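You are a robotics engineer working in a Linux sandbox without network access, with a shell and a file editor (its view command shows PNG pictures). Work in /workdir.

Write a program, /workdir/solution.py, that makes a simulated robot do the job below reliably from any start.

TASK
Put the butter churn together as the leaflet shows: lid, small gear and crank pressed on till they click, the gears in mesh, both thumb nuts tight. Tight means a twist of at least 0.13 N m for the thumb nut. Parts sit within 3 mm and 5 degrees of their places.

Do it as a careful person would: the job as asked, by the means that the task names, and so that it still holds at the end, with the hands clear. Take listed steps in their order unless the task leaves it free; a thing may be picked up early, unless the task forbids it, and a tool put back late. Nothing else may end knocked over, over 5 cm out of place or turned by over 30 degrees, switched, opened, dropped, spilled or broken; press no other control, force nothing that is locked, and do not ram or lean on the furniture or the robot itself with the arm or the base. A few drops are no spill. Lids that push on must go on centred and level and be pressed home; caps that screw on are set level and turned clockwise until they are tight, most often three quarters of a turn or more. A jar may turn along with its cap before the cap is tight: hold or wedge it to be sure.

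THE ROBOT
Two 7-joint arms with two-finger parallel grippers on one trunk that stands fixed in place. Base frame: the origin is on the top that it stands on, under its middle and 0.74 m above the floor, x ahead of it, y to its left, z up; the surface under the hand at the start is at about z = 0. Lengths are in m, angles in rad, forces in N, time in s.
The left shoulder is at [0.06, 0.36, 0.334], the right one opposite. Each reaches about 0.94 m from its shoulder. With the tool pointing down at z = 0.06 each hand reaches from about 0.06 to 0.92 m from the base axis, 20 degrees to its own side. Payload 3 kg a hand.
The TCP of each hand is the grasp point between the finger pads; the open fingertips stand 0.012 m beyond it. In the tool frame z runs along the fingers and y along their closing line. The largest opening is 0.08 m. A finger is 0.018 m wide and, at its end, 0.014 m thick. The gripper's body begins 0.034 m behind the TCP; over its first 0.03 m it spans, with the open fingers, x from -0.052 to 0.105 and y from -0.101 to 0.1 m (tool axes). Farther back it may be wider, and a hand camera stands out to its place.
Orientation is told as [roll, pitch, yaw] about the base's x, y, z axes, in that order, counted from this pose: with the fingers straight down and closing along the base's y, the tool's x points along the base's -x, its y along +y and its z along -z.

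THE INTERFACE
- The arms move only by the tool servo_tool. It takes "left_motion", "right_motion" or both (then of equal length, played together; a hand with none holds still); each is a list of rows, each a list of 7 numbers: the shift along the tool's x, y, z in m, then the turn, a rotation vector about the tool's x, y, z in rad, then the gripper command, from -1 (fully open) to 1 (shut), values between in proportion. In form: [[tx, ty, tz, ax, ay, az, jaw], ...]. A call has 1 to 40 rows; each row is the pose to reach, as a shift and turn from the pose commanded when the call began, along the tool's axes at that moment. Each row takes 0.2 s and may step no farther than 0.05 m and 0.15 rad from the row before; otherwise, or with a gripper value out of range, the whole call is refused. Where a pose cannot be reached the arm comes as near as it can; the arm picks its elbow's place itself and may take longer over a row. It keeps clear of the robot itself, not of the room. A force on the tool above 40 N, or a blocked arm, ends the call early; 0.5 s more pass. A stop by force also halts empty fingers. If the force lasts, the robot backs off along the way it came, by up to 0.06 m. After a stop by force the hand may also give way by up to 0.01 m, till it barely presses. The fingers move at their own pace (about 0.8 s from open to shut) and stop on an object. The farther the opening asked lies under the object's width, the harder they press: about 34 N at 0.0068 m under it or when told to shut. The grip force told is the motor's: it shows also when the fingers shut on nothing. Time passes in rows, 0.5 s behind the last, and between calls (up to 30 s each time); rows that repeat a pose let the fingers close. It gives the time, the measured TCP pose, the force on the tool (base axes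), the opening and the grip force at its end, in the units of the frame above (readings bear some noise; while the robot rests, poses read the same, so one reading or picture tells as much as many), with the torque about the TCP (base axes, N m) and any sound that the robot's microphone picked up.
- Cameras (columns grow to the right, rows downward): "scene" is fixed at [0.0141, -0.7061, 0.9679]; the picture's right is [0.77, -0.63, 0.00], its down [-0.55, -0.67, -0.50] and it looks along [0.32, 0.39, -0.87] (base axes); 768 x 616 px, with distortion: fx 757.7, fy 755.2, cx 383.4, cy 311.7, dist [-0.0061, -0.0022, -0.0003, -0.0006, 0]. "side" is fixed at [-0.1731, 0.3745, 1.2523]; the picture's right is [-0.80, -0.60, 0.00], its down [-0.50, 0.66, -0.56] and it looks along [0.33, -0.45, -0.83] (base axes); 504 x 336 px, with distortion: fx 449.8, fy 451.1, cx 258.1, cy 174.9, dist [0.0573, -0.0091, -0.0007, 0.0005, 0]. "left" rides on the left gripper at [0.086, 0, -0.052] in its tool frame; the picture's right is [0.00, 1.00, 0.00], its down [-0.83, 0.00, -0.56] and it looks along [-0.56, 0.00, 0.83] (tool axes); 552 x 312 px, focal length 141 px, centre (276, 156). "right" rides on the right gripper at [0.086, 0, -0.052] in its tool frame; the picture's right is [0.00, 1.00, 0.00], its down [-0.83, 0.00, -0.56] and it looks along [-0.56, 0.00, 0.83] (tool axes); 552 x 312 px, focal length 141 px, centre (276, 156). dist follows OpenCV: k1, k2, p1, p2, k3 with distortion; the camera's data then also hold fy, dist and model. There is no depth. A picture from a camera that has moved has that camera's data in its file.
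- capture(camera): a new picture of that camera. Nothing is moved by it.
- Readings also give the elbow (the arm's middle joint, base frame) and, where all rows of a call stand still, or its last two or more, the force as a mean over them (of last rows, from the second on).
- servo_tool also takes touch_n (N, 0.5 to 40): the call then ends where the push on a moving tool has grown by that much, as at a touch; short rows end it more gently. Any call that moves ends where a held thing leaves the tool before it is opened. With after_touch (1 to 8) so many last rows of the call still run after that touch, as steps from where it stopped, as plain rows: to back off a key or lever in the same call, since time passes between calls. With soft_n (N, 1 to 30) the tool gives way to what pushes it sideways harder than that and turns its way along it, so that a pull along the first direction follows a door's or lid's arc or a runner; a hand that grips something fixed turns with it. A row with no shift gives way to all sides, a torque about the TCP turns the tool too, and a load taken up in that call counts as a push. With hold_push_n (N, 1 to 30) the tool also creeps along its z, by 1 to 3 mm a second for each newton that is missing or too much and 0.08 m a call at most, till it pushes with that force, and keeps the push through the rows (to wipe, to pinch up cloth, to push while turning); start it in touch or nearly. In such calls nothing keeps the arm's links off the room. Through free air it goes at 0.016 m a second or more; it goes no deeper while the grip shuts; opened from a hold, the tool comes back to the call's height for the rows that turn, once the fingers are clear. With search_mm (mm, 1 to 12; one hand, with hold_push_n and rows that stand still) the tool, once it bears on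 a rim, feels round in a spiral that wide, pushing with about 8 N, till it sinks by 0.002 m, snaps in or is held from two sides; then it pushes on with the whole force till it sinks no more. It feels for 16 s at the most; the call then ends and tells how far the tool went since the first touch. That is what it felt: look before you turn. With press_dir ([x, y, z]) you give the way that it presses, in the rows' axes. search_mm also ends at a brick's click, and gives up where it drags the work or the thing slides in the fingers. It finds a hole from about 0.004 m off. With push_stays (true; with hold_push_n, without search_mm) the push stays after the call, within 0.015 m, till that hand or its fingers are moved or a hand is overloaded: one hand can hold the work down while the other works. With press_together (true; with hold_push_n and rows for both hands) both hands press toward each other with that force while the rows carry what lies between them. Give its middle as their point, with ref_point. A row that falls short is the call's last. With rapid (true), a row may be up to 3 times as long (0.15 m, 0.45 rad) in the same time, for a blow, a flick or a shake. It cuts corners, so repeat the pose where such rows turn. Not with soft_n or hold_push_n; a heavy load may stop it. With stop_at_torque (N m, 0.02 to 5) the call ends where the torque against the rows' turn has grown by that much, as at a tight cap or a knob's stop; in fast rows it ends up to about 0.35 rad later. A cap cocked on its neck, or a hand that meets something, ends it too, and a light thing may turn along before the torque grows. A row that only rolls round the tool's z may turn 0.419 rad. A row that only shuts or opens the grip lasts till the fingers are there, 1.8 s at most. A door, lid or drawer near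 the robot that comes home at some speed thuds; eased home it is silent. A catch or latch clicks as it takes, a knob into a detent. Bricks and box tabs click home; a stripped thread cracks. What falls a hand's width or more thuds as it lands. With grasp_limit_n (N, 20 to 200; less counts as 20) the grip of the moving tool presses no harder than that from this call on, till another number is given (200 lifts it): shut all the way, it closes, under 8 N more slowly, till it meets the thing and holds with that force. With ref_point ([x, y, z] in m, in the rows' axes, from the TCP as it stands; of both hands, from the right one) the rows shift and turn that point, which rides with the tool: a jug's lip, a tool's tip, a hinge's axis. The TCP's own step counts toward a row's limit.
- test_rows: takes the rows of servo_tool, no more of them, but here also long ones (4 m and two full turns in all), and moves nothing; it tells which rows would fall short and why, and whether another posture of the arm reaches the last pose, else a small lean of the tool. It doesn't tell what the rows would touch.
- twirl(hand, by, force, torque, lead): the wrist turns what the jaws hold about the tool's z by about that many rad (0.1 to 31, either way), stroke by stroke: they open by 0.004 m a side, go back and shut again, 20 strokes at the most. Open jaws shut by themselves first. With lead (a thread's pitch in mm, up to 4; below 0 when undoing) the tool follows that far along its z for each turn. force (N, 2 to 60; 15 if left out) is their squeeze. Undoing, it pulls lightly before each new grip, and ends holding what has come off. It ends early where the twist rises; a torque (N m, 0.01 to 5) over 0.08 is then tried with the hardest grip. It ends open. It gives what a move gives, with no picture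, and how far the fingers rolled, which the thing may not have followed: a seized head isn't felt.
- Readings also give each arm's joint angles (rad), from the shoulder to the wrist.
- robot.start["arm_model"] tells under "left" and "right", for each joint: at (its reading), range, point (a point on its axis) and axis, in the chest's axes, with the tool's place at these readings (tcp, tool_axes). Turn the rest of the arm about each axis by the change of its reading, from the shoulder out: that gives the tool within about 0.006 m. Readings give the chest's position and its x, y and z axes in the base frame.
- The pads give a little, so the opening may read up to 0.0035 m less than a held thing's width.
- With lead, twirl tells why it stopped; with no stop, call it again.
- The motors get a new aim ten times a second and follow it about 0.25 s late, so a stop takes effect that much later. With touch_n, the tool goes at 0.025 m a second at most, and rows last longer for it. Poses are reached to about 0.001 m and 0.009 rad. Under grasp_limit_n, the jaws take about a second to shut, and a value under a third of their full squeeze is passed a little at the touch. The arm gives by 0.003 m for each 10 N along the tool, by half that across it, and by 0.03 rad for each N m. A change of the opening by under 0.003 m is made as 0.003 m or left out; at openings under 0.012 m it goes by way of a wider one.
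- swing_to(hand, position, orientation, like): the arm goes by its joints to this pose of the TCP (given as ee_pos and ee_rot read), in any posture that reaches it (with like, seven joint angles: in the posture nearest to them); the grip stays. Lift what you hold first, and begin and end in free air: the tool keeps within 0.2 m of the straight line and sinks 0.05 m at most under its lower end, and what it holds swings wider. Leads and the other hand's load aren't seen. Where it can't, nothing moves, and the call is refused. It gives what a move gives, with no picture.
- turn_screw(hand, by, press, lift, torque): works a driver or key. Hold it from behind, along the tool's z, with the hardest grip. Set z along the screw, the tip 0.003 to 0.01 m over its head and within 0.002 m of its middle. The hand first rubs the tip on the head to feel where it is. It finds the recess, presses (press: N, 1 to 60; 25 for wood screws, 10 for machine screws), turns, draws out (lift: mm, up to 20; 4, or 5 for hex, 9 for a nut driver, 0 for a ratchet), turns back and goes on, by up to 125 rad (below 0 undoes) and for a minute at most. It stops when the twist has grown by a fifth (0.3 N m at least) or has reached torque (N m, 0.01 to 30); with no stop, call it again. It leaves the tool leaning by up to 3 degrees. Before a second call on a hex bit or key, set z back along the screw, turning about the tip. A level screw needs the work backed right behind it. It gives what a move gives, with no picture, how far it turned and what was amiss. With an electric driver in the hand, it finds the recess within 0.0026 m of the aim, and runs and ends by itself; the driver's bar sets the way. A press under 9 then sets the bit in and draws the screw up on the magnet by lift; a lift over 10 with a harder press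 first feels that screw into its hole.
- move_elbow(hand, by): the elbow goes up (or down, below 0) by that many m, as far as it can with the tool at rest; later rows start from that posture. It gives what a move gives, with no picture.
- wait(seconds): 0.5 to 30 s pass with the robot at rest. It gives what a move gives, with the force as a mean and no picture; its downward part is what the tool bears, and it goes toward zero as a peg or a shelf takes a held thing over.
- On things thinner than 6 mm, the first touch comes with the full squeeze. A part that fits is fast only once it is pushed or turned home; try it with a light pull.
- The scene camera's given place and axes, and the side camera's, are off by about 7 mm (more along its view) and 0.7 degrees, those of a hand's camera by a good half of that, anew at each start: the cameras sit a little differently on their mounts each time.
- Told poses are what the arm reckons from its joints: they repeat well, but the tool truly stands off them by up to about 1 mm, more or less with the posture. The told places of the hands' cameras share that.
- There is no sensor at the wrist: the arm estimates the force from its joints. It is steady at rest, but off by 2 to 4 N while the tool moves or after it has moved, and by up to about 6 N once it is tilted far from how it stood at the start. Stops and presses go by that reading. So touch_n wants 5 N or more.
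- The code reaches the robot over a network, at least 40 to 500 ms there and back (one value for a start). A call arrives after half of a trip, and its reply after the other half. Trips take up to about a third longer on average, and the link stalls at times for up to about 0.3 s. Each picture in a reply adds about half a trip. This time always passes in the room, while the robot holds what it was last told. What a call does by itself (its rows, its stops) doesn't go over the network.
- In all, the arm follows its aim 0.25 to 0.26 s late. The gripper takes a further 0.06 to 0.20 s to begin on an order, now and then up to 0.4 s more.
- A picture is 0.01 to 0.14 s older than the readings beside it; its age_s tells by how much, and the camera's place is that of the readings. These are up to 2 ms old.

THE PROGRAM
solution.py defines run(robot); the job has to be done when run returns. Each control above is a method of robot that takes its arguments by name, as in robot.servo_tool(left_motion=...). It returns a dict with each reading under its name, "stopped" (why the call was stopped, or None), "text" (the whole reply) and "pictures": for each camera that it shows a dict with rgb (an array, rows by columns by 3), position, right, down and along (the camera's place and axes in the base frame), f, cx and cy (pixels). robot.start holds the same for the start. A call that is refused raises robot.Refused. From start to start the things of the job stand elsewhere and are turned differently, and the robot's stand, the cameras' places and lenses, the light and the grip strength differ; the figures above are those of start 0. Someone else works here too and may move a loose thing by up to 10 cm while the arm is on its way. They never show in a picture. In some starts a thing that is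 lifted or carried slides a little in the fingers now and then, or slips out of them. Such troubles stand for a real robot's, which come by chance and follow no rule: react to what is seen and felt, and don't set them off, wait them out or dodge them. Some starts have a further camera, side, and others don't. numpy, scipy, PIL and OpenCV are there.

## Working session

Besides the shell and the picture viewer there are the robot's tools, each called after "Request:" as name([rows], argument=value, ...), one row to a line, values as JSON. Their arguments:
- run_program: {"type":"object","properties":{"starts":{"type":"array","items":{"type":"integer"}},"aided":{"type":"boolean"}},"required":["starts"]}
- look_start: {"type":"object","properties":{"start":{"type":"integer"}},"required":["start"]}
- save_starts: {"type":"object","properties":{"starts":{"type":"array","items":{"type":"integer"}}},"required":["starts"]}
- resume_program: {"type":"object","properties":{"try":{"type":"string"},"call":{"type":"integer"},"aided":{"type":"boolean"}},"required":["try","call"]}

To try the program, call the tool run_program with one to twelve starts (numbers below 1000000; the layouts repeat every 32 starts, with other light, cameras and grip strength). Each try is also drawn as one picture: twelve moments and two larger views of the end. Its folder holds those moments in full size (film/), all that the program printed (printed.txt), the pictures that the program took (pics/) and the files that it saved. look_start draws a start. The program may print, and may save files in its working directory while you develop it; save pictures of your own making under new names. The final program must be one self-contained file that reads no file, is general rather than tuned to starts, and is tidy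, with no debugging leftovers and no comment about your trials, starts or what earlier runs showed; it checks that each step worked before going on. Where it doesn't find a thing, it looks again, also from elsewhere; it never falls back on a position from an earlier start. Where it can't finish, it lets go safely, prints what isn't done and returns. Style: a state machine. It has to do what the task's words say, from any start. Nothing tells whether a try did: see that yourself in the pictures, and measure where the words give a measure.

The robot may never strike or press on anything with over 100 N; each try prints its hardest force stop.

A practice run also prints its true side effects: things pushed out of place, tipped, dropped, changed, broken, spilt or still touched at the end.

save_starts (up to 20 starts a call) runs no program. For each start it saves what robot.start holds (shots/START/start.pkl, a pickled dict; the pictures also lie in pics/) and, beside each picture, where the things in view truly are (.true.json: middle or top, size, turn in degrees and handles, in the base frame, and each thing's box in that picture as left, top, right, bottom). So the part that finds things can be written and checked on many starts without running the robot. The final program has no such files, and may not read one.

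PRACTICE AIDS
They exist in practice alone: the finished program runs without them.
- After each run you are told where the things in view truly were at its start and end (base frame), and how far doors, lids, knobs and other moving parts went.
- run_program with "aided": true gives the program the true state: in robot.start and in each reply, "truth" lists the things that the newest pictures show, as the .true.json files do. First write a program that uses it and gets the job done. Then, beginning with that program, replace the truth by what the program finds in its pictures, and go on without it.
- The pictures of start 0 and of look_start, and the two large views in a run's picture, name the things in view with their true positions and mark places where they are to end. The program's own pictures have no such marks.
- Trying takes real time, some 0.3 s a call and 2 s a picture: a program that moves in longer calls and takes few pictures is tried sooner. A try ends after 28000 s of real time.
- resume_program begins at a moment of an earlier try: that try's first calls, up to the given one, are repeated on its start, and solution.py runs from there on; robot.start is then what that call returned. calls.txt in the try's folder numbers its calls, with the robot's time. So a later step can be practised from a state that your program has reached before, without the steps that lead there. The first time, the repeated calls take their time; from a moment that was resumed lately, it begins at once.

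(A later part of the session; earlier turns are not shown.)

```bash
cd /workdir; cat src/i_job.py
```

```text
# ---------------------------------------------------------------- the job

class State(Enum):
    START = auto()
    SURVEY = auto()
    PLAN = auto()
    PICK = auto()
    STAGE = auto()
    AIM = auto()
    SEAT = auto()
    PRESS = auto()
    MAKE_ROOM = auto()
    TIGHTEN = auto()
    CHECK = auto()
    REGRIP = auto()
    RECOVER = auto()
    FINISH = auto()
    END = auto()


class Job:
    """The state machine. Each state is the method of its name, which returns the next state."""

    MOST_TROUBLES = 12
    MOST_STATES = 400
    TIGHT = 0.17
    HOLD_DOWN = 19
    PITCH = 1 * MM / (2 * np.pi)

    def __init__(self, robot):
        self.robot = robot
        self.room = Room([Arm(robot, name) for name in ("left", "right")])
        self.eyes = Eyes(robot, self.room)
        self.planner = Planner(self.room)
        self.done = self.troubles = 0
        self.choice = self.lane = self.berth = self.part = None
        self.turned = 0.0

    def run(self):
        state = State.START
        for count in range(self.MOST_STATES):
            DEBUG("state", state.name, self.done)
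            try:
                state = getattr(self, state.name.lower())()
            except Blocked as trouble:
                DEBUG("blocked", str(trouble))
                self.troubles += 0.2
                retry = {State.PICK: State.PLAN, State.AIM: State.AIM, State.STAGE: State.STAGE}
                state = retry.get(state, State.RECOVER) if self.troubles < self.MOST_TROUBLES else State.RECOVER
            except (Trouble, self.robot.Refused) as trouble:
                print(f"{state.name.lower()}: {trouble}")
                self.troubles += 1
                state = State.RECOVER
            if state is State.END or self.troubles > self.MOST_TROUBLES + 3:
                break
        left = [step.kind.name for step in STEPS[self.done:]]
        print("Not done: " + ", ".join(left) if left else "The butter churn is put together.")

    @property
    def step(self):
        return STEPS[self.done]

    @property
    def arm(self):
        return self.lane.arm

    def loose(self, kind):
        return [thing for thing in self.room.things if thing.kind is kind]

    def reach(self, lane):
        """Goes to the top of a lane. One that could not be reached is not chosen again."""
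        self.room.barred.append(lane)
        self.room.travel(lane.arm, lane.posture)
        self.lane = lane
        lane.arm.move(lane.top)
        self.room.barred.pop()

    def rise(self):
        """Goes straight up to the height of the lane's top."""
        self.arm.move(shift(z=max(self.lane.top[2, 3] - self.arm.pose[2, 3], 0)) @ self.arm.pose)

    def seat_for(self, pose):
        """The step's place on the churn; a part that may be turned any way stays turned as it is."""
        seat = self.room.churn.pose @ self.step.pose()
        return seat if self.step.kind is BRIDGE else shift(*seat[:3, 3]) @ turn(z=heading(pose))

    def goal(self, rise=0.0):
        """The tool's pose with the held part that high above its place."""
        return shift(z=rise) @ self.seat_for(self.arm.pose @ self.arm.hold) @ inverse(self.arm.hold)

    def height(self):
        """How high the held part is above its place."""
        return (self.arm.pose @ self.arm.hold)[2, 3] - self.step.seat[2] * MM

    def let_go(self):
        self.part = Thing(self.arm.load.kind, self.arm.pose @ self.arm.hold)
        self.arm.relax()
        self.arm.open(self.arm.grip.width * MM + SPARE)

    def take(self, thing, grip, pose):
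        """Comes down to a thing and shuts the fingers, which draw it to their middle."""
        arm = self.arm
        arm.settle(shift(z=0.025) @ pose)
        touched = arm.probe(pose, 9, 4 * MM)
        if arm.miss(pose) > (2.5 if touched else 4) * MM:
            raise Trouble(f"the hand did not get down to the {thing.kind.name}")
        arm.shut()
        hold = inverse(arm.pose) @ thing.pose
        arm.hold, arm.grip = shift(y=-apply(hold, np.array(grip.point) * MM)[1]) @ hold, grip
        DEBUG("take", round(arm.gap / MM, 1), (arm.hold[:3, 3] / MM).round(1))
        if abs(arm.gap - grip.width * MM) > 3 * MM:
            raise Trouble(f"the fingers did not close on the {thing.kind.name}")
        arm.load = thing

    # ------------------------------------------------------------ states

    def start(self):
        room = self.room
        room.table = find_table(self.eyes.first, room.arms)
        for arm in room.arms:
            if arm.pose[2, 3] < 0.33:
                arm.move(shift(z=0.34 - arm.pose[2, 3]) @ arm.pose)
            arm.parked = arm.posture
        for arm in room.arms[::-1]:
            room.park(arm, room.table.pose[:3, 3])
        return State.SURVEY

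    def survey(self):
        churn, wanted = churn_after(self.done), [step.kind for step in STEPS[self.done:]]
        order = [PADDLE, LID, churn, LARGE_GEAR, BRIDGE, CRANK, SLEEVE, NUT, SMALL_GEAR]
        missing = self.eyes.survey([LEAFLET] + sorted(wanted + [churn], key=order.index))
        DEBUG("mounts", [arm.mount for arm in self.room.arms])
        DEBUG("survey", [kind.name for kind in missing], [(t.kind.name, t.pose) for t in self.room.things])
        if LEAFLET in missing or churn in missing:
            raise Trouble("the jar or the leaflet was not found")
        self.room.churn = self.loose(churn)[0]
        self.room.churn.margin = 2 * MM
        return State.PLAN

    def plan(self):
        if self.done == len(STEPS):
            return State.FINISH
        if not self.loose(self.step.kind):
            raise Trouble(f"the {self.step.kind.name} was not found")
        self.choice = self.planner.choose(self.step, self.loose(self.step.kind))
        self.berth, self.turned = None, 0.0
        self.choice.lane.arm.sounds = ""
        return State.PICK

    def pick(self):
        thing, grip, lane = self.choice.thing, self.choice.grip, self.choice.lane
        lane.arm.open(grip.width * MM + SPARE)
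        self.reach(lane)
        planned = thing.pose
        if not self.eyes.review(self.arm, thing):
            return State.PLAN
        for _ in range(3):
            self.arm.move(shift(z=HOVER) @ follow(lane.pose, grip, planned, thing.pose))
            view = self.eyes.look(self.arm)
            way = self.eyes.locate(thing, view)
            if way > 8 * MM:
                self.rise()
                return State.PLAN
            if way < 2.5 * MM:
                break
        if thing.kind in (NUT, SMALL_GEAR):  # DEBUG
            DEBUG("gearlike", thing.kind.name, round(self.eyes.gear_like(thing, [view]), 2))
        try:
            self.take(thing, grip, follow(lane.pose, grip, planned, thing.pose))
        except Trouble:
            self.eyes.doubt(thing, view)
            raise
        self.choice.lane.pose = self.arm.pose
        self.room.things.remove(thing)
        self.rise()
        return State.AIM if self.choice.direct else State.STAGE

    def stage(self):
        """Stands the held part up where it can be taken for its step."""
        arm = self.arm
        self.eyes.measure_hold(arm, self.eyes.look(arm))
        lane = self.planner.staging(arm, self.step, arm.grip, arm.hold)
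        if lane is None:
            raise Trouble(f"there is no place to stand the {self.step.kind.name}")
        self.reach(lane)
        if not self.eyes.review(arm, None):
            return State.STAGE
        self.set_down(lane.pose)
        thing = self.part
        thing.pose = shift(*thing.centre[:2]) @ turn(z=heading(thing.pose)) @ shift(*-thing.kind.middle[:2])
        self.room.things.append(thing)
        self.rise()
        return State.PLAN

    def set_down(self, pose):
        self.arm.move(shift(z=0.025) @ pose)
        if not self.arm.probe(shift(z=-0.012) @ pose, 6, 2 * MM):
            raise Trouble("the table was not felt under the part")
        self.let_go()

    def aim(self):
        """Brings the held part over its place, by looking at both in the same picture."""
        arm, step, churn = self.arm, self.step, self.room.churn
        lane = self.planner.fitting(arm, step, arm.grip, arm.hold)
        if lane is None:
            return State.STAGE
        self.reach(lane)
        self.berth = lane
        if not self.eyes.review(arm, churn):
            return State.AIM
        rise = (step.entry - step.seat[2]) * MM + LOOK_RISE
        for _ in range(3):
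            arm.settle(self.goal(rise))
            view = self.eyes.look(arm)
            self.eyes.measure_hold(arm, view)
            if self.eyes.locate(churn, view) > 8 * MM:
                self.rise()
                return State.AIM
            DEBUG("aim", ((self.goal(rise) - arm.pose)[:3, 3] / MM).round(1))
            if arm.miss(self.goal(rise)) < 1.5 * MM:
                arm.settle(self.goal(rise - 0.01))
                return State.SEAT
        raise Trouble(f"the {step.kind.name} does not stay put in the fingers")

    def seat(self):
        """Lowers the part. Where it catches on the way, the hand feels round for the hole, or rocks it into mesh."""
        arm, step = self.arm, self.step
        rock = [(0, 0, 0, 0, 0, angle) for angle in 0.05 * np.r_[1:4, 4:-4:-1, -4:1]]
        for width in (4, 4, 6, 8, None):
            arm.probe(shift(z=-self.height() - 7 * MM) @ arm.pose, 10, 2.5 * MM)
            DEBUG("seat", step.kind.name, round(self.height() / MM, 1), round(arm.push))
            if self.height() < -5 * MM:
                self.berth = None
                raise Trouble(f"the churn is not under the {step.kind.name}")
            if self.height() < (step.thread + 3.5) * MM:
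                return State.PRESS if step.clicks else State.TIGHTEN if step.thread else State.CHECK
            if step.kind is LARGE_GEAR and self.height() < 12 * MM:
                arm.play(rock, hold_push_n=6)
            elif width:
                arm.play([np.zeros(6)] * 3, hold_push_n=6, search_mm=width)
            arm.relax()
        raise Trouble(f"the {step.kind.name} does not go on")

    def press(self):
        arm = self.arm
        for force in (28, 35, 39):
            if "snap" not in arm.sounds:
                arm.relax()
                arm.probe(shift(z=-0.02) @ arm.pose, force, MM)
                DEBUG("press", round(self.height() / MM, 1), round(arm.push), arm.sounds)
        if "snap" not in arm.sounds:
            raise Trouble(f"the {self.step.kind.name} did not click")
        return State.MAKE_ROOM if self.step.kind is LID else State.CHECK

    def make_room(self):
        """Slides the churn a little by its lid, if a part stands too close beside it to be taken."""
        arm, churn = self.arm, self.room.churn
        arm.relax()
        churn.pose = shift(*churn.pose[:3, 3]) @ turn(z=heading(arm.pose @ arm.hold))
        slide, before = self.planner.way_out(arm), arm.pose
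        if slide is not None:
            arm.probe(slide @ before, 15, 4 * MM)
            churn.pose = shift(*(arm.pose - before)[:2, 3]) @ churn.pose
        return State.CHECK

    def tighten(self):
        """Turns the nut stroke by stroke: quickly while it runs free, then in small steps till it takes a firm twist."""
        arm, sweep = self.arm, min(self.lane.sweep, 4.9)
        thread = self.step.thread * MM / self.PITCH
        self.let_go()
        start = pointing(*self.part.pose[:2, 3], arm.pose[2, 3] + self.PITCH * min(self.turned, thread), heading(arm.pose @ DOWN))
        home, idle, resisted = arm.posture[6], [], False
        while self.turned < 2 * thread:
            arm.roll(home - arm.posture[6])
            idle.append(arm.twist)
            arm.settle(shift(z=-self.PITCH * min(self.turned, thread)) @ start)
            idle.append(arm.twist)
            free = 0.9 * thread - self.turned
            if resisted or free < 0.3:
                idle += [arm.feel() for _ in range(8)]
                tight, resisted = self.firm_stroke(sweep if free < 0.3 else min(sweep, 1.5), np.mean(idle)), False
            else:
                tight, resisted = False, self.quick_stroke(min(sweep, free))
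            self.turned += abs(arm.posture[6] - home)
            DEBUG("stroke", round(self.turned, 1), resisted, round(arm.twist, 2), round(arm.push), round(arm.gap / MM, 1))
            if abs(arm.gap - arm.grip.width * MM) > 3 * MM:
                raise Trouble("the thumb nut is not between the fingers")
            arm.relax()
            arm.open(arm.grip.width * MM + SPARE)
            if tight:
                return State.CHECK
        raise Trouble("the thumb nut does not get tight")

    def quick_stroke(self, angle):
        """Shuts the fingers and rolls the hand; tells whether something resisted."""
        rolls = np.linspace(0, angle, int(angle / 0.3) + 2)
        return self.arm.play([(0, 0, 0, 0, 0, 0, 0.0)] + [(0, 0, 4 * MM, 0, 0, roll) for roll in rolls], stop_at_torque=0.22)

    def firm_stroke(self, angle, idle):
        """Rolls the hand ever more slowly as the twist grows, pressing the jar to the table; tells whether the nut is tight."""
        arm, twists = self.arm, [0.0]
        arm.play([(0, 0, 0, 0, 0, 0, 0.0), (0, 0, 7 * MM, 0, 0, 0)])
        lowest = arm.pose[2, 3] - 2.5 * MM
        while angle > 0.1:
            roll = min(np.interp(np.mean(twists[-2:]), (0.06, 0.16), (0.145, 0.03)), angle)
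            deeper = 0.5 * arm.GIVE * (self.HOLD_DOWN - arm.push) * (arm.pose[2, 3] > lowest)
            arm.play([(0, 0, deeper, 0, 0, roll)])
            twists.append(arm.twist - idle)
            angle -= roll
            if len(twists) > 8 and np.mean(twists[-8:]) > self.TIGHT:
                break
        DEBUG("firm", round(idle, 2), np.round(twists, 2), round(arm.push), round((arm.pose[2, 3] - lowest) / MM, 1))
        return len(twists) > 8 and np.mean(twists[-8:]) > self.TIGHT

    def inspect(self):
        """Looks at the churn from above the part's place, and tells how high the part sits there.

        The lid gives the churn its heading, and the twist on a nut may have turned it.
        """
        step, churn = self.step, self.room.churn
        view = self.eyes.look(self.arm)
        if step.kind is LID:
            churn.pose = shift(*churn.pose[:3, 3]) @ turn(z=heading(self.part.pose))
        turns = np.array([0, -12, -24] if step.thread else [0]) * DEG
        starts = [(0.0, churn.turned(angle, self.part.centre)) for angle in turns]
        before, churn.kind = churn.kind, churn_after(self.done + 1)
        score = self.eyes.polish(churn, [view], starts, 6 * MM)
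        churn.kind = before
        self.part.pose = self.seat_for(self.part.pose)
        height = self.eyes.height_of(self.part, view)
        if height is None or score < Eyes.SEEN:
            raise Trouble(f"the {step.kind.name} does not show in its place")
        return height

    def check(self):
        """Lets go, and looks whether the part sits in its place."""
        if self.arm.load:
            self.let_go()
        self.arm.move(shift(z=0.04) @ self.arm.pose)
        if self.inspect() > 2.8 * MM:
            raise Trouble(f"the {self.step.kind.name} sits too high")
        self.rise()
        self.done, self.berth = self.done + 1, None
        self.room.churn.kind, self.room.barred = churn_after(self.done), []
        return State.PLAN

    def regrip(self):
        """Takes hold again of a part that may have stayed on the churn."""
        arm, berth, self.berth = self.berth.arm, self.berth, None
        arm.open(arm.grip.width * MM + SPARE)
        self.reach(berth)
        self.part = Thing(self.step.kind, berth.pose @ arm.hold)
        arm.move(self.goal(0.06))
        height = max(self.inspect(), 0.0)
        self.part.pose = shift(z=height) @ self.part.pose
        self.berth = berth
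        self.take(self.part, arm.grip, self.goal(height))
        return State.SEAT

    def recover(self):
        """Frees the hand: a part that is nearly home stays there, any other goes back to where it was taken."""
        if self.lane:
            arm = self.arm
            if arm.load and arm.gap < 3 * MM:
                arm.load = None
            else:
                self.room.barred.append(self.lane)
            if arm.load and not (self.berth and self.height() < 8 * MM):
                arm.grip, self.berth = replace(arm.grip, width=arm.gap / MM), None
                self.rise()
                self.reach(self.choice.lane)
                self.set_down(self.choice.lane.pose)
            arm.open(arm.gap + SPARE)
            self.rise()
            self.lane = None
        if self.troubles >= self.MOST_TROUBLES or self.done == len(STEPS):
            return State.FINISH
        return State.REGRIP if self.berth else State.SURVEY

    def finish(self):
        for arm in self.room.arms:
            self.room.swing(arm, arm.parked)
        return State.END


def run(robot):
    Job(robot).run()
```

```bash
cd /workdir; cat src/a_head.py src/b_shapes.py
```

```text
"""Puts the butter churn together with two arms, from what their cameras show.

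Lengths are in metres, angles in radians, poses are 4 x 4 matrices in the base frame.
The tables of shapes are written in millimetres.
"""
from copy import copy
from dataclasses import dataclass, replace
from enum import Enum, auto
from functools import cache, cached_property
from itertools import product
from operator import itemgetter

import cv2
import numpy as np
from scipy.spatial.distance import cdist
from scipy.spatial.transform import Rotation

MM = 1e-3
DEG = np.pi / 180
first = itemgetter(0)


class Trouble(Exception):
    """A step did not work out; the state machine decides what to do about it."""


class Blocked(Trouble):
    """There is no clear way to where an arm was to go; it has not set out."""


# ---------------------------------------------------------------- poses

def shift(x=0.0, y=0.0, z=0.0):
    pose = np.eye(4)
    pose[:3, 3] = x, y, z
    return pose


def turn(x=0.0, y=0.0, z=0.0):
    pose = np.eye(4)
    pose[:3, :3] = cv2.Rodrigues(np.array([x, y, z], float))[0]
    return pose


def inverse(pose):
    return np.linalg.inv(pose)


def apply(pose, points):
    return np.asarray(points) @ pose[:3, :3].T + pose[:3, 3]


def rotvec(pose):
    return Rotation.from_matrix(pose[..., :3, :3]).as_rotvec()


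def heading(pose):
    return np.arctan2(pose[1, 0], pose[0, 0])


def wrap(angle):
    return (angle + np.pi) % (2 * np.pi) - np.pi


def length(vectors):
    return np.sqrt(np.einsum("...i,...i", vectors, vectors))


def unit(vectors):
    return vectors / np.maximum(length(vectors), 1e-12)[..., None]


def grid(*axes):
    return np.stack(np.meshgrid(*axes, indexing="ij"), -1).reshape(-1, len(axes))


def beads(start, end, radius, count):
    """A row of spheres (x, y, z, radius)."""
    return np.c_[np.linspace(start, end, count), np.full(count, radius)]


DOWN = turn(y=np.pi)
ROUND = np.arange(0, 360, 15) * DEG
OUTWARDS = np.c_[np.cos(ROUND), np.sin(ROUND), 0 * ROUND]


def pointing(x, y, z, yaw, lean=0.0):
    """The tool's pose, fingers down; a lean above zero raises the hand's camera."""
    return shift(x, y, z) @ turn(z=yaw) @ turn(y=lean) @ DOWN


# ---------------------------------------------------------------- shapes

def _outside(*excess):
    """Signed distance from how far a point exceeds each of a solid's bounds."""
    excess = np.stack(excess)
    return np.sqrt((np.maximum(excess, 0) ** 2).sum(0)) + np.minimum(excess.max(0), 0)


def _slab(origin, rays, low, high):
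    """Where rays enter and leave the space between two bounds."""
    rays = np.where(np.abs(rays) < 1e-9, 1e-9, rays)
    first, second = (low - origin) / rays, (high - origin) / rays
    return np.minimum(first, second), np.maximum(first, second)


def _line(start, end, step):
    """Points along an edge, each with the edge's direction."""
    start, end = np.asarray(start), np.asarray(end)
    count = int(length(end - start) / step) + 1
    shares = (np.arange(count)[:, None] + 0.5) / count
    return np.c_[start + shares * (end - start), np.tile(unit(end - start), (count, 1))]


class Round:
    """An upright cylinder. Its edges that show are named by b(ottom), s(ides) and t(op)."""

    def __init__(self, radius, bottom, top, colour=None, edges="bst", x=0.0, y=0.0):
        self.radius, self.colour, self.edges = radius * MM, colour, edges
        self.low, self.high = np.array([(x - radius, y - radius, bottom), (x + radius, y + radius, top)]) * MM

    @property
    def middle(self):
        return (self.low + self.high)[:2] / 2

    def corners(self):
        return np.vstack([(*self.middle, z) + self.radius * OUTWARDS for z in (self.low[2], self.high[2])])

    def distance(self, p):
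        return _outside(length(p[..., :2] - self.middle) - self.radius,
                        np.maximum(self.low[2] - p[..., 2], p[..., 2] - self.high[2]))

    def hit(self, origin, rays):
        start = origin[:2] - self.middle
        speed = (rays[:, :2] ** 2).sum(1) + 1e-12
        nearest = -(rays[:, :2] @ start) / speed
        half = nearest ** 2 - (start @ start - self.radius ** 2) / speed
        enter, leave = _slab(origin[2], rays[:, 2], self.low[2], self.high[2])
        enter = np.maximum(enter, nearest - np.sqrt(np.abs(half)))
        leave = np.minimum(leave, nearest + np.sqrt(np.abs(half)))
        return np.where((half > 0) & (enter < leave) & (enter > 0), enter, np.inf)

    def outline(self, eye, step):
        angles = np.linspace(0, 2 * np.pi, int(2 * np.pi * self.radius / step) + 4, endpoint=False)
        cos, sin = np.cos(angles), np.sin(angles)
        ring = self.middle + self.radius * np.c_[cos, sin]
        rows = [np.c_[ring, 0 * cos + z, -sin, cos, 0 * cos]
                for z, name in ((self.low[2], "b"), (self.high[2], "t")) if name in self.edges]
        x, y = eye[:2] - self.middle
        if "s" in self.edges and np.hypot(x, y) > self.radius:
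            for angle in np.arctan2(y, x) + np.array([-1, 1]) * np.arccos(self.radius / np.hypot(x, y)):
                foot = self.middle + self.radius * np.array([np.cos(angle), np.sin(angle)])
                rows.append(_line([*foot, self.low[2]], [*foot, self.high[2]], step))
        return rows


class Block:
    """A box along its part's axes. Its edges that show are named as a cylinder's."""

    def __init__(self, xs, ys, zs, colour=None, edges="bst"):
        self.low, self.high = np.array([xs, ys, zs]).T * MM
        self.colour, self.edges = colour, edges

    def corners(self):
        return grid(*np.c_[self.low, self.high])

    def distance(self, p):
        return _outside(*np.moveaxis(np.maximum(self.low - p, p - self.high), -1, 0))

    def hit(self, origin, rays):
        enter, leave = _slab(origin, rays, self.low, self.high)
        enter = enter.max(1)
        return np.where((enter < leave.min(1)) & (enter > 0), enter, np.inf)

    def outline(self, eye, step):
        (x0, y0, z0), (x1, y1, z1) = self.low, self.high
        corners = [(x0, y0), (x1, y0), (x1, y1), (x0, y1)]
        return [_line(start, end, step) for a, b in zip(corners, corners[1:] + corners[:1])
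                for name, start, end in (("b", (*a, z0), (*b, z0)), ("s", (*a, z0), (*a, z1)),
                                         ("t", (*a, z1), (*b, z1))) if name in self.edges]


class Balls:
    """A set of spheres (x, y, z, radius)."""

    colour = None

    def __init__(self, spheres):
        self.centres, self.radii = spheres[:, :3], spheres[:, 3]
        self.low = (self.centres - self.radii[:, None]).min(0)
        self.high = (self.centres + self.radii[:, None]).max(0)

    def distance(self, p):
        return (cdist(p, self.centres) - self.radii).min(1)

    def hit(self, origin, rays):
        offsets = self.centres - origin
        nearest = rays @ offsets.T
        half = nearest ** 2 - (offsets ** 2).sum(1) + self.radii ** 2
        enter = nearest - np.sqrt(np.abs(half))
        return np.where((half > 0) & (enter > 0), enter, np.inf).min(1)


class Shape:
    """Solids that move together."""

    def __init__(self, *solids):
        self.solids = solids
        self.bounds = Block(*np.c_[np.min([s.low for s in solids], 0), np.max([s.high for s in solids], 0)] / MM)

    def distance(self, pose, points, limit=np.inf):
        """How far the points are from it; beyond the limit, a lower bound will do."""
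        local = apply(inverse(pose), points)
        distances = self.bounds.distance(local)
        near = distances < limit
        if near.any():
            distances[near] = np.min([solid.distance(local[near]) for solid in self.solids], 0)
        return distances

    def hit(self, pose, origin, rays, opaque=False):
        """How far rays of unit length go before they meet it, or else its opaque solids."""
        origin, rays = apply(inverse(pose), origin), rays @ pose[:3, :3]
        enter, leave = _slab(origin, rays, self.bounds.low, self.bounds.high)
        near = enter.max(1) <= leave.min(1)
        depths = np.full(len(rays), np.inf)
        for solid in self.solids:
            if not (opaque and solid.colour == "glass"):
                depths[near] = np.minimum(depths[near], solid.hit(origin, rays[near]))
        return depths

    def spheres(self):
        """Spheres that cover it roughly."""
        size = self.bounds.high - self.bounds.low
        counts = np.ceil(size / max(0.02, size.max() / 5))
        centres = self.bounds.low + (grid(*map(np.arange, counts)) + 0.5) * size / counts
        radius = 0.6 * (size / counts).max()
        centres = centres[self.distance(np.eye(4), centres) < radius]
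        return np.c_[centres, np.full(len(centres), radius)]


# ---------------------------------------------------------------- the parts and their places

@dataclass
class Grip:
    """Where the middle of the pads goes, and the closing line; without one, any way round the part's axis."""
    point: tuple
    width: float
    across: tuple = None
    fits: bool = True


class Kind(Shape):
    """A part: its solids, its grips, of which the last serves when it is not upright, and its tilts at rest in degrees."""

    def __init__(self, name, solids, grips=(), tilts=(0,), symmetry=0, twist=0):
        super().__init__(*solids)
        self.name, self.grips, self.symmetry = name, grips, symmetry
        self.corners = np.vstack([solid.corners() for solid in solids])
        self.middle = (self.bounds.low + self.bounds.high) / 2
        self.rests = [self.lowering(rest) @ rest for rest in (turn(x=tilt * DEG) @ turn(z=twist * DEG) for tilt in tilts)]

    def lowering(self, pose):
        """The shift that brings it from that pose down to the table."""
        return shift(z=-apply(pose, self.corners)[:, 2].min())

    @cached_property
    def samples(self):
        """Points spread through its solids, by colour; the larger a solid looks, the more it has. A lid hides glass."""
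        spread = (np.arange(1, 200)[:, None] * (0.8192, 0.671, 0.5497) + 0.5) % 1
        found = {}
        for solid in self.solids:
            size = np.sort(solid.high - solid.low)
            points = solid.low + spread * (solid.high - solid.low)
            points = points[solid.distance(points) < -min(size[0] / 5, 2 * MM)][:int(min(np.sqrt(size[1] * size[2]), 0.15) / MM / 2)]
            if solid.colour:
                found[solid.colour] = np.vstack([found.get(solid.colour, points[:0]), points])
        return {colour: points for colour, points in found.items() if colour != "glass" or "pale" not in found}


def _post(radius, bottom, top, colour, edges="bst", ys=0.0):
    return [Round(radius, bottom, top, colour, edges, x, ys) for x in (-42, 42)]


LEAFLET = Kind("leaflet", [Block((-210, 210), (-3, 3), (0, 328), "pale"), Block((-210, 210), (0, 70), (60, 290))],
               tilts=[-36], symmetry=1)
LEAFLET_HEIGHT = 0.265
JAR = Kind("jar", [Round(58, 0, 125, "glass"), Round(54, 8, 125, "glass", "t")])
PADDLE = Kind("paddle", [Block((-51.5, 51.5), (-3, 3), (0, 62), "wood"), Block((-3, 3), (-51.5, 51.5), (0, 62), "wood"),
                         Round(4, 62, 147.5, "steel", "st")],
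              [Grip((0, 0, 133), 8)], (0, 90, 112), symmetry=4, twist=45)
LID = Kind("lid", [Round(60.8, 8, 12.5, "pale", "t"), Round(54, 0, 8, edges=""), Round(11.2, 12.5, 20, "brass", "b"),
                   Round(11.9, 20, 24.9, "brass", "st"), Round(4.4, 20, 25, edges="t"), Round(7.9, 13, 24.6, "brass", y=36),
                   Round(3, 25, 43, "steel", "st", y=36), *_post(2.9, 13, 67.5, "steel", "st")],
           [Grip((0, 0, 21.7), 23)], symmetry=1)
SMALL_GEAR = Kind("small gear", [Round(13, 0, 8, "brass", "b"), Round(7.7, 8, 16.2, "brass", "st"), Round(4, 8, 16.1, edges="t")],
                  [Grip((0, 0, 16), 15), Grip((0, 0, 4), 26, fits=False)], (0, 90, 124, 180))
LARGE_GEAR = Kind("large gear", [Round(24.5, 0, 8, "red"), Round(9, 8, 20, "red", "s"), Round(9, 20, 45.6, "steel"),
                                 Round(7.1, 45.6, 47.4, edges="t"), Round(4.9, 47.4, 56.3, "steel", "st")],
                  [Grip((0, 0, 39), 18)], (0, 112.5))
SLEEVE = Kind("sleeve", [Round(7.7, 0, 31.9, "black"), Round(3.7, 0, 31.9, edges="t")], [Grip((0, 0, 29), 15.8)], (0, 90))
BRIDGE = Kind("bridge", [Block((-54, 54), (-11, 11), (0, 9), "green"), Block((-16, 16), (11, 52), (0, 9), "green"),
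                         Round(12.3, 0, 9, edges="t", y=36), Round(9.4, 0, 9, edges="t", y=36), *_post(6.1, 0, 9.1, None, "t"),
                         *_post(3.1, 0, 9.1, None, "t")],
              [Grip((0, 20.5, 8.7), 63, (0, 1, 0)), Grip((0, 26, 8.7), 32, (1, 0, 0))], symmetry=1)
NUT = Kind("thumb nut", [Round(12.1, 3.7, 13, "brass"), Round(7, 0, 3.7, "brass", "bs"), Round(3, 0, 13, edges="bt")],
           [Grip((0, 0, 10.2), 24.5)], (0, 90, 180))
CRANK = Kind("crank", [Round(11.2, 20, 34, "wood", "s", 57.5), Round(6.5, 4, 39, "wood", "", 57.5),
                       Round(9.9, 0, 15.7, "steel"), Block((0, 64), (-7, 7), (0, 4), "steel")],
             [Grip((0, 0, 10.7), 19, (0, 1, 0)), Grip((57.5, 0, 28), 21.6, (1, 0, 0), fits=False)],
             (81, -81, 0), symmetry=1)


@dataclass
class Step:
    """A step of the leaflet: the part's foot in the churn's frame, and its height where the part first meets the churn."""
    kind: Kind
    seat: tuple
    entry: float
    clicks: bool = False
    thread: float = 0.0

    def pose(self):
        return shift(*np.array(self.seat) * MM)


STEPS = [Step(PADDLE, (0, 0, 8), 125), Step(LID, (0, 0, 117), 156, True), Step(SMALL_GEAR, (0, 0, 143), 156, True),
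         Step(LARGE_GEAR, (0, 36, 142), 161), Step(SLEEVE, (42, 0, 130), 185), Step(SLEEVE, (-42, 0, 130), 185),
         Step(BRIDGE, (0, 0, 162), 199), Step(NUT, (42, 0, 171), 185, thread=6), Step(NUT, (-42, 0, 171), 185, thread=6),
         Step(CRANK, (0, 36, 190), 199, True)]


def moved(solid, offset):
    twin = copy(solid)
    twin.low, twin.high = solid.low + offset, solid.high + offset
    return twin


@cache
def churn_after(count):
    """The jar with that many parts on. Of the paddle, which may stand turned any way, it has the shaft alone."""
    solids = [moved(solid, step.pose()[:3, 3]) for step in STEPS[:count]
              for solid in (step.kind.solids[-1:] if step.kind is PADDLE else step.kind.solids)]
    return Kind("churn", [*solids[1:], *JAR.solids, *solids[:1]], symmetry=int(count > 1))


@dataclass(eq=False)
class Thing:
    """A shape at a place, and the room that the arms leave round it."""
    kind: Shape
    pose: np.ndarray
    margin: float = 0.006

    @property
    def upright(self):
        return self.pose[2, 2] > 0.99

    @property
    def centre(self):
        return apply(self.pose, self.kind.middle)

    def turned(self, angle, about=None):
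        """Its pose after a turn on the table, about its centre or another point."""
        pivot = shift(*(self.centre if about is None else about))
        return pivot @ turn(z=angle) @ inverse(pivot) @ self.pose

    def way_from(self, pose):
        """How far it has come from that pose, with any turn that shows."""
        axes = [0, 2] if self.kind.symmetry == 1 else [2]
        return length(self.centre - apply(pose, self.kind.middle)) + 0.03 * length((self.pose - pose)[:3, axes].T).max()

    def rim(self):
        """The points of its footprint that lie farthest out, all the way round."""
        footprint = apply(self.pose, self.kind.corners) * (1, 1, 0)
        return footprint[(footprint @ OUTWARDS.T).argmax(0)]
```

```bash
cd /workdir; cat src/c_kin.py src/d_arm.py src/e_room.py
```

```text
# ---------------------------------------------------------------- the robot's body

def hand_spheres(opening):
    """Spheres that fill the gripper, in the tool's frame; the fingers come first."""
    half = opening / MM / 2
    fingers = [beads((-3, side * (half + y), z), (3, side * (half + y), z), radius, 2)
               for side in (-1, 1) for y, z, radius in ((7, 5, 7), (8, -5, 7), (14, -16, 9), (16, -27, 9))]
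    body = [beads((x, -91, -44), (x, 91, -44), 10, 14) for x in (-9, 9)]
    body += [beads((0, -80, -62), (0, 80, -62), 23, 8), beads((0, -77, -82), (0, 77, -82), 27, 7),
             beads((-38, 0, -57), (-38, 0, -80), 19, 2), beads((92, 0, -65), (92, 0, -65), 21, 1),
             beads((40, 0, -98), (68, 0, -80), 12, 2), beads((0, -58, -125), (0, 58, -125), 29, 2),
             beads((0, 0, -135), (0, 0, -250), 47, 4)]
    return np.vstack(fingers + body) * MM


FINGER_SPHERES = 16
PAD_MIDDLE = 4.8 * MM
MAST = Shape(Round(52, 0, 35), Block((-35, 35), (-35, 35), (0, 82)), Balls(MM * np.vstack([
    beads((4, 0, 90), (-150, 0, 620), 19, 30), beads((-130, 0, 670), (-110, 0, 820), 80, 3)])))
PEDESTAL = Shape(Round(82, 0, 90), Round(62, 90, 400), Block((-155, 0), (-97, 97), (0, 60)), Round(70, 0, 120, x=-45))


class Chain:
    """Forward and inverse kinematics of one arm, for many postures at once. The two arms are mirror images."""

    SHOULDER_SPHERES = 5
    NEAR_SPHERES = 15

    def __init__(self, model, chest):
        self.rest = np.array(model["at"])
        self.axes = unit(np.array(model["axis"]))
        self.points = np.array(model["point"]) + chest
        self.low, self.high = np.array(model["range"]).T
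        self.tcp = shift(*(np.array(model["tcp"]) + chest))
        self.tcp[:3, :3] = Rotation.from_matrix(np.array(model["tool_axes"]).T).as_matrix()
        self.foot = shift(*self.points[0, :2])
        self.sense = np.sign(self.axes[0, 2])
        self.roll_sense = np.sign(self.axes[6] @ self.tcp[:3, 2])
        shoulder, upper, elbow, wrist, flange = self.points[[1, 2, 3, 4, 6]]
        forearm = self.axes[4] * ((wrist - elbow) @ self.axes[4])
        knuckle = (flange + wrist - self.axes[6] * ((flange - wrist) @ self.axes[6])) / 2
        inwards = self.axes[[1, 3, 5]] * self.sense
        hip = shoulder - 0.035 * inwards[0] - (0, 0, 0.08)
        bulge = 0.75 * shoulder + 0.25 * upper + 0.035 * inwards[0]
        rows = [(0, beads(hip, hip, 0.06, 1)), (1, beads(bulge, bulge, 0.06, 1)),
                (1, beads(shoulder - 0.07 * inwards[0], shoulder + 0.07 * inwards[0], 0.062, 3)),
                (1, beads(0.7 * shoulder + 0.3 * upper, 0.2 * shoulder + 0.8 * upper, 0.062, 4)),
                (2, beads(elbow - 0.06 * inwards[1], elbow + 0.06 * inwards[1], 0.06, 3)),
                (3, beads(wrist - 0.8 * forearm, wrist - 0.55 * forearm, 0.062, 3)),
                (4, beads(wrist - 0.45 * forearm + 0.05 * inwards[2], wrist - 0.14 * forearm + 0.085 * inwards[2], 0.047, 3)),
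                (4, beads(wrist + 0.09 * inwards[2], wrist + 0.005 * inwards[2], 0.056, 3)),
                (5, beads(knuckle, knuckle, 0.05, 1))]
        self.link_of = np.concatenate([[link] * len(spheres) for link, spheres in rows])
        self.link_spheres = np.vstack([spheres for _, spheres in rows])

    def links(self, postures):
        """How each link has moved from its place in the model: postures x 7 x 4 x 4."""
        angles = np.atleast_2d(postures) - self.rest
        steps = np.tile(np.eye(4), angles.shape + (1, 1))
        turns = Rotation.from_rotvec((angles[..., None] * self.axes).reshape(-1, 3)).as_matrix()
        steps[..., :3, :3] = turns.reshape(-1, 7, 3, 3)
        steps[..., :3, 3] = self.points - np.einsum("nkij,kj->nki", steps[..., :3, :3], self.points)
        for k in range(1, 7):
            steps[:, k] = steps[:, k - 1] @ steps[:, k]
        return steps

    def tool(self, postures):
        return self.links(postures)[:, 6] @ self.tcp

    def spheres(self, postures, carried):
        """Centres and radii of the links' spheres, then of those carried in the tool's frame."""
        rest = np.vstack([self.link_spheres[:, :3], apply(self.tcp, carried[:, :3])])
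        moves = self.links(postures)[:, np.r_[self.link_of, [6] * len(carried)]]
        centres = np.einsum("nkij,kj->nki", moves[..., :3, :3], rest) + moves[..., :3, 3]
        return centres, np.r_[self.link_spheres[:, 3], carried[:, 3]]

    def guess(self, targets, swivel):
        """Elbow-up postures that point the arm at the targets."""
        flange = targets[:, :3, 3] - 0.2 * targets[:, :3, 2] - self.foot[:3, 3]
        bearing = np.arctan2(flange[:, 1], flange[:, 0])
        far = np.clip((np.hypot(flange[:, 0], flange[:, 1]) - 0.3) / 0.45, 0, 1)
        roll = wrap(np.arctan2(-targets[:, 0, 1], targets[:, 1, 1]) - bearing)
        zero = np.zeros(len(targets))
        return np.stack([self.sense * bearing - swivel, far - 0.2, zero + swivel, 2.8 - 1.7 * far, zero,
                         0.6 + 0.4 * far, -self.sense * roll], axis=1)

    def solve(self, targets, postures):
        """Postures near the given ones, with the same third joint, that reach the targets; and which do."""
        postures = np.array(np.broadcast_to(postures, (len(targets), 7)))
        free = [0, 1, 3, 4, 5, 6]
        for _ in range(14):
            links = self.links(postures)
            tool = links[:, 6] @ self.tcp
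            error = np.c_[targets[:, :3, 3] - tool[:, :3, 3],
                          0.25 * rotvec(targets[:, :3, :3] @ tool[:, :3, :3].transpose(0, 2, 1))]
            if np.abs(error).max() < 1e-4:
                break
            axes = np.einsum("nkij,kj->nki", links[..., :3, :3], self.axes)
            points = np.einsum("nkij,kj->nki", links[..., :3, :3], self.points) + links[..., :3, 3]
            jacobian = np.concatenate([np.cross(axes, tool[:, None, :3, 3] - points), 0.25 * axes], 2)[:, free]
            step = np.linalg.solve(jacobian @ jacobian.transpose(0, 2, 1) + 3e-4 * np.eye(6),
                                   jacobian @ error[..., None])[..., 0]
            postures[:, free] += step / np.maximum(1, np.abs(step).max(1, keepdims=True) / 0.6)
            postures[:, :6] = np.clip(postures[:, :6], self.low[:6], self.high[:6])
        middle = (self.low[6] + self.high[6]) / 2
        postures[:, 6] = middle + wrap(postures[:, 6] - middle)
        return postures, length(error) < 1e-3

    def all_round(self, distances, heights, rolls):
        """Easy postures all round the shoulder, with the fingers down."""
        x, y = self.foot[:2, 3]
        poses = np.array([pointing(x + r * np.cos(a), y + r * np.sin(a), z, a + roll)
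                          for a, r, z, roll in grid(ROUND, distances, heights, rolls)])
        postures, good = self.solve(poses, self.guess(poses, 0.0))
        return postures[good & (self.slack(postures) > 0.2)]

    def slack(self, postures):
        """How far the joint nearest to its end is from it."""
        return np.minimum(postures - self.low, self.high - postures).min(-1)


# ---------------------------------------------------------------- moving one arm

class Arm:
    """One arm's readings and its plain motions. An opening of zero tells the fingers to shut."""

    GIVE = 0.3 * MM

    def __init__(self, robot, name):
        self.robot, self.name = robot, name
        self.chain = Chain(robot.start["arm_model"][name], np.array(robot.start["chest position"]))
        self.opening = 0.08
        self.load = self.hold = self.grip = None
        self.mount = np.eye(4)
        self.sounds, self.trail = "", []
        self.note(robot.start)
        self.parked = self.posture

    def note(self, reply):
        self.pose = shift(*reply[f"{self.name}_ee_pos"])
        self.pose[:3, :3] = Rotation.from_euler("xyz", reply[f"{self.name}_ee_rot"]).as_matrix() @ DOWN[:3, :3]
        self.posture = np.array(reply[f"{self.name}_joint angles"])
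        self.gap = reply[f"{self.name}_finger_gap"]
        self.push = reply[f"{self.name}_wrist_force"][2]
        self.twist = reply[f"{self.name}_moment"][2]
        self.sounds += " ".join(line for line in reply["text"].splitlines() if "heard" in line)

    def carried(self):
        """Spheres that fill the hand and its load, in the tool's frame."""
        if self.load is None:
            return hand_spheres(self.gap)
        spheres = self.load.kind.spheres()
        return np.vstack([hand_spheres(self.gap), np.c_[apply(self.hold, spheres[:, :3]), spheres[:, 3]]])

    def body(self, posture, opening):
        centres, radii = self.chain.spheres(posture, hand_spheres(opening))
        return Thing(Shape(Balls(np.c_[centres[0], radii])), np.eye(4), 0.024)

    def holds(self):
        return self.load is not None and abs(self.gap - self.grip.width * MM) < 3 * MM

    def check(self, reply, may_stop=False):
        """Takes the readings, and tells whether the call ended early."""
        self.note(reply)
        if self.load is not None and not self.holds():
            raise Trouble(f"the {self.load.kind.name} is no longer held as it was taken")
        if reply["stopped"] and not may_stop:
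            raise Trouble(reply["stopped"])
        return bool(reply["stopped"])

    def play(self, rows, **options):
        """Rows of a shift, a turn and, if it is to change, the opening."""
        motion = []
        for row in rows:
            self.opening = row[6] if len(row) > 6 else self.opening
            motion.append([float(value) for value in (*row[:6], np.clip(1 - self.opening / 0.04, -1, 1))])
        return self.check(self.robot.servo_tool(**{f"{self.name}_motion": motion}, **options), bool(options))

    def rows_to(self, target, pace=0.045):
        step = inverse(self.pose) @ target
        row = np.r_[step[:3, 3], rotvec(step)]
        count = min(int(max(length(row[:3]) / pace, length(row[3:]) / 0.14)) + 1, 39)
        return [row * (k + 1) / count for k in range(count)]

    def miss(self, target):
        step = inverse(self.pose) @ target
        return max(length(step[:3, 3]), 0.06 * length(rotvec(step)))

    def move(self, target):
        self.play(self.rows_to(target))
        if self.miss(target) > 0.015:
            raise Trouble(f"the {self.name} arm fell short")

    def settle(self, target):
        """Moves till the hand stands still at the very pose."""
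        for _ in range(3):
            rows = self.rows_to(target, 0.03)
            self.play(rows + rows[-1:])
            if self.miss(target) < 0.9 * MM:
                return
        if self.miss(target) > 2 * MM:
            raise Trouble(f"the {self.name} arm fell short")

    def probe(self, target, force, pace):
        """Moves gently, and tells whether it touched something on the way."""
        return self.play(self.rows_to(target, pace), touch_n=force)

    def roll(self, angle):
        """Turns the last joint by that much."""
        if abs(angle) > 0.1:
            turns = np.linspace(0, angle * self.chain.roll_sense, int(abs(angle) / 0.41) + 2)[1:]
            self.play([(0, 0, 0, 0, 0, each) for each in turns])

    def feel(self):
        """A new reading of the twist."""
        self.play([np.zeros(6)])
        return self.twist

    def relax(self):
        """Takes back the push that a pressing call leaves."""
        if self.push > 4:
            self.play([np.r_[-self.GIVE * self.push * -self.pose[2, :3], 0, 0, 0]])

    def open(self, opening):
        self.load = None
        self.play([(0, 0, 0, 0, 0, 0, opening)])

    def shut(self):
        self.play([(0, 0, 0, 0, 0, 0, 0.0)])

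    def swing(self, posture):
        """Goes by the joints, in stretches short enough to keep to the straight way between postures."""
        count = int(np.abs(posture - self.posture)[:6].max() / 1.2) + 1
        for goal in np.linspace(self.posture, posture, count + 1)[1:]:
            pose = self.chain.tool(goal)[0]
            angles = Rotation.from_matrix((pose @ DOWN)[:3, :3]).as_euler("xyz")
            try:
                self.check(self.robot.swing_to(hand=self.name, position=pose[:3, 3].tolist(),
                                               orientation=angles.tolist(), like=goal.tolist()))
            except self.robot.Refused:
                self.follow(self.chain.tool(np.linspace(self.posture, goal, 4)[1:]))

    def follow(self, poses):
        for pose in poses:
            self.move(pose)
# ---------------------------------------------------------------- the room, and ways through it

@dataclass
class Lane:
    """A clear way straight down to a pose of the tool, from the posture at its top."""
    arm: Arm
    pose: np.ndarray
    top: np.ndarray
    posture: np.ndarray
    cost: float
    index: int
    sweep: float = 0.0


class Room:
    """What stands where. Till that is known, the arms keep above a floor as high as the tallest thing."""

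    LEVERS = np.array([0.7, 0.7, 0.4, 0.5, 0.25, 0.3, 0.13])
    TRAVEL_MARGIN = 0.012

    def __init__(self, arms):
        self.arms = arms
        self.fixtures = [Thing(MAST, np.eye(4))] + [Thing(PEDESTAL, arm.chain.foot, 0.027) for arm in arms]
        self.table = self.churn = None
        self.things = []
        self.floor = LEAFLET_HEIGHT
        self.leeway = 0.0
        self.barred = []

    def other(self, arm):
        return self.arms[1 - self.arms.index(arm)]

    def walls(self):
        """Planes behind the table and beside it, each as its normal and its distance."""
        depth, width = self.table.kind.bounds.high[:2]
        ahead, left, middle = self.table.pose[:3, [0, 1, 3]].T
        return [(normal, normal @ middle + gap) for normal, gap in ((ahead, depth + 0.02), (left, width + 0.15), (-left, width + 0.15))]

    def clearance(self, arm, postures, opening=None, alone=False):
        """How much room each posture leaves beyond all margins.

        With an opening, that is for the empty hand and the other arm parked; without, for both arms as they are now.
        An arm that is alone need not mind the other.
        """
        other = self.other(arm)
        body = other.body(other.parked, 0.08) if opening else other.body(other.posture, other.gap)
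        centres, radii = arm.chain.spheres(postures, hand_spheres(opening) if opening else arm.carried())
        links = len(arm.chain.link_spheres)
        room = centres[..., 2] - self.floor - 0.008
        room[:, links:links + FINGER_SPHERES] += 0.008
        room[:, :Chain.NEAR_SPHERES] = np.inf
        for normal, offset in self.walls():
            room = np.minimum(room, offset - centres @ normal)
        for thing in self.things + self.fixtures + [body] * (not alone):
            part = np.s_[:, Chain.NEAR_SPHERES if thing.pose is arm.chain.foot else 0:]
            distances = thing.kind.distance(thing.pose, centres[part], radii[part[1]] + thing.margin + 0.03)
            room[part] = np.minimum(room[part], distances - thing.margin)
        room[:, :Chain.SHOULDER_SPHERES] += self.TRAVEL_MARGIN
        return (room - radii + self.leeway * (radii > 0.015)).min(1)

    def lanes(self, arm, poses, opening, need, height, swivel=0.0):
        """The lanes to those poses that are clear for the needed rise; they go up to the height if they can."""
        poses = np.array(poses)
        postures = arm.chain.guess(poses, swivel)
        tops, room, slack = poses.copy(), np.full(len(poses), 0.015), np.full(len(poses), 0.5)
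        usable, rising = np.ones(len(poses), bool), np.arange(len(poses))
        most = max(need, height - poses[0, 2, 3])
        for rise in np.unique(np.r_[np.arange(0, need, 0.022), np.arange(need, most - 0.02, 0.04), need, most]):
            if not len(rising):
                break
            targets = shift(z=rise) @ poses[rising]
            found, good = arm.chain.solve(targets, postures[rising])
            good &= arm.chain.slack(found) > 0.07
            left = np.full(len(rising), -1.0)
            if good.any():
                left[good] = self.clearance(arm, found[good], opening)
            good &= left > 0
            usable[rising[~good]] &= rise > need
            rising = rising[good]
            postures[rising], tops[rising] = found[good], targets[good]
            room[rising] = np.minimum(room[rising], left[good] + (0.004 if rise == 0 else 0))
            slack[rising] = np.minimum(slack[rising], arm.chain.slack(found[good]))
        costs = (0.15 * np.abs(postures - arm.posture).max(1) - 100 * room - 2 * slack + abs(swivel)
                 + 8 * np.maximum(height - tops[:, 2, 3], 0))
        usable &= self.setbacks(arm, postures) < 2
        return [Lane(arm, poses[k], tops[k], postures[k], costs[k], k) for k in np.flatnonzero(usable)]

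    def setbacks(self, arm, postures):
        """How often things have gone wrong in such postures; it counts double if the hand was rolled alike, too."""
        alike = [np.abs(postures - lane.posture) < 0.2 for lane in self.barred if lane.arm is arm]
        return sum(joints[:, :6].all(1) * (1 + joints[:, 6]) for joints in alike)

    def clear_between(self, arm, start, goal):
        """Whether a swing keeps its distance; near an end, as much distance as that end has will do."""
        span = np.abs(goal - start) @ self.LEVERS
        shares = np.linspace(0, 1, int(span / 0.035) + 3)
        room = self.clearance(arm, start + shares[:, None] * (goal - start))
        wanted = np.minimum(room[0] + 0.05 * span * shares, room[-1] + 0.05 * span * (1 - shares)) - 0.003
        return np.all(room > np.minimum(wanted, self.TRAVEL_MARGIN))

    def waypoints(self, arm, start, goal):
        """Free postures that a swing may go by, high up all round the shoulder or near its ends; least detour first."""
        postures = arm.chain.all_round((0.33, 0.48, 0.62), (0.34, 0.48), [0.0])
        found = [np.c_[postures[:, :6], np.full(len(postures), roll)] for roll in (start[6], goal[6])]
        scatter = np.random.default_rng(0).normal(size=(300, 7)) * np.linspace(0.1, 0.6, 300)[:, None]
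        found = np.vstack(found + [start + scatter, goal + scatter])
        found = found[(arm.chain.slack(found) > 0.05) & (arm.chain.tool(found)[:, 2, 2] < -0.5)]
        found = found[self.clearance(arm, found) > self.TRAVEL_MARGIN]
        detours = [(np.abs(found - end) @ self.LEVERS) ** 2 for end in (start, goal)]
        return found[np.argsort(sum(detours))]

    def route(self, arm, goal):
        """The postures of a clear way to the goal. Trees of ways grow from both ends, first along the way the arm came."""
        if self.clear_between(arm, arm.posture, goal):
            return [goal]
        trees = [[arm.posture]], [[goal]]
        waypoints = self.waypoints(arm, arm.posture, goal)
        for node in [*arm.trail[:-9:-1], *waypoints[:400], *waypoints[::-3]]:
            ways = []
            for tree in trees:
                nearest = sorted(tree[1:], key=lambda way: np.abs(way[-1] - node) @ self.LEVERS)[:1]
                ways += [way + [node] for way in tree[:1] + nearest if self.clear_between(arm, way[-1], node)][:1]
                tree += ways[-1:] if ways and ways[-1][0] is tree[0][0] else []
            if len(ways) == 2:
                return self.shorten(arm, ways[0] + ways[1][-2::-1])
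        raise Blocked(f"no clear way for the {arm.name} arm")

    def shorten(self, arm, way):
        """What is needed of a way, without its first posture."""
        far = next(k for k in range(len(way) - 1, 0, -1) if k == 1 or self.clear_between(arm, way[0], way[k]))
        return [way[far]] + (self.shorten(arm, way[far:]) if far < len(way) - 1 else [])

    def park(self, arm, busy):
        """Chooses a high posture for the arm that keeps away from the middle, and from the other arm at a busy place."""
        column = np.vstack([beads((0, 0, -0.07), (0, 0, -0.07), 0.1, 1), hand_spheres(0.08)[-4:]])
        other = self.other(arm).chain
        poses = np.array([pointing(*busy[:2], z, 0.0) for z in (0.1, 0.2, 0.3)])
        working, good = other.solve(poses, other.guess(poses, 0.0))
        postures = arm.chain.all_round((0.3, 0.42, 0.54), (0.45, 0.62), ROUND[[0, 6]])
        postures = postures[self.table.kind.distance(self.table.pose, arm.chain.tool(postures)[:, :3, 3] * (1, 1, 0)) < 0.4]
        centres, radii = arm.chain.spheres(postures, column)
        crowding = sum(np.exp(-length(centres - (x, 0.0, 0.5)) / 0.15).sum(1) for x in (0.0, 0.35)) + 0.1 * np.abs(postures[:, 0])
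        for posture in working[good]:
            others, sizes = other.spheres(posture, column)
            gaps = length(centres[:, :, None] - others) - radii[:, None] - sizes
            crowding += np.exp(-gaps / 0.03).sum((1, 2))
        x, y = (self.table.pose - arm.chain.foot)[:2, 3]
        for posture in postures[crowding.argsort()]:
            way = np.linspace(np.r_[arm.chain.sense * np.arctan2(y, x), posture[1:]], posture, 30)
            if (self.clearance(arm, posture, 0.08)[0] > self.TRAVEL_MARGIN
                    and self.clearance(arm, way, 0.08, alone=True).min() > self.TRAVEL_MARGIN):
                arm.parked = posture
                return

    def swing(self, arm, goal):
        if np.abs(goal - arm.posture).max() > 0.3 or arm.miss(arm.chain.tool(goal)[0]) > 0.01:
            for posture in self.route(arm, goal):
                arm.trail.append(arm.posture)
                arm.swing(posture)

    def travel(self, arm, goal):
        """Parks the other arm and takes this one to a posture."""
        other = self.other(arm)
        try:
            self.swing(other, other.parked)
        except Blocked:
            self.swing(arm, arm.parked)
            self.swing(other, other.parked)
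        self.swing(arm, goal)
```

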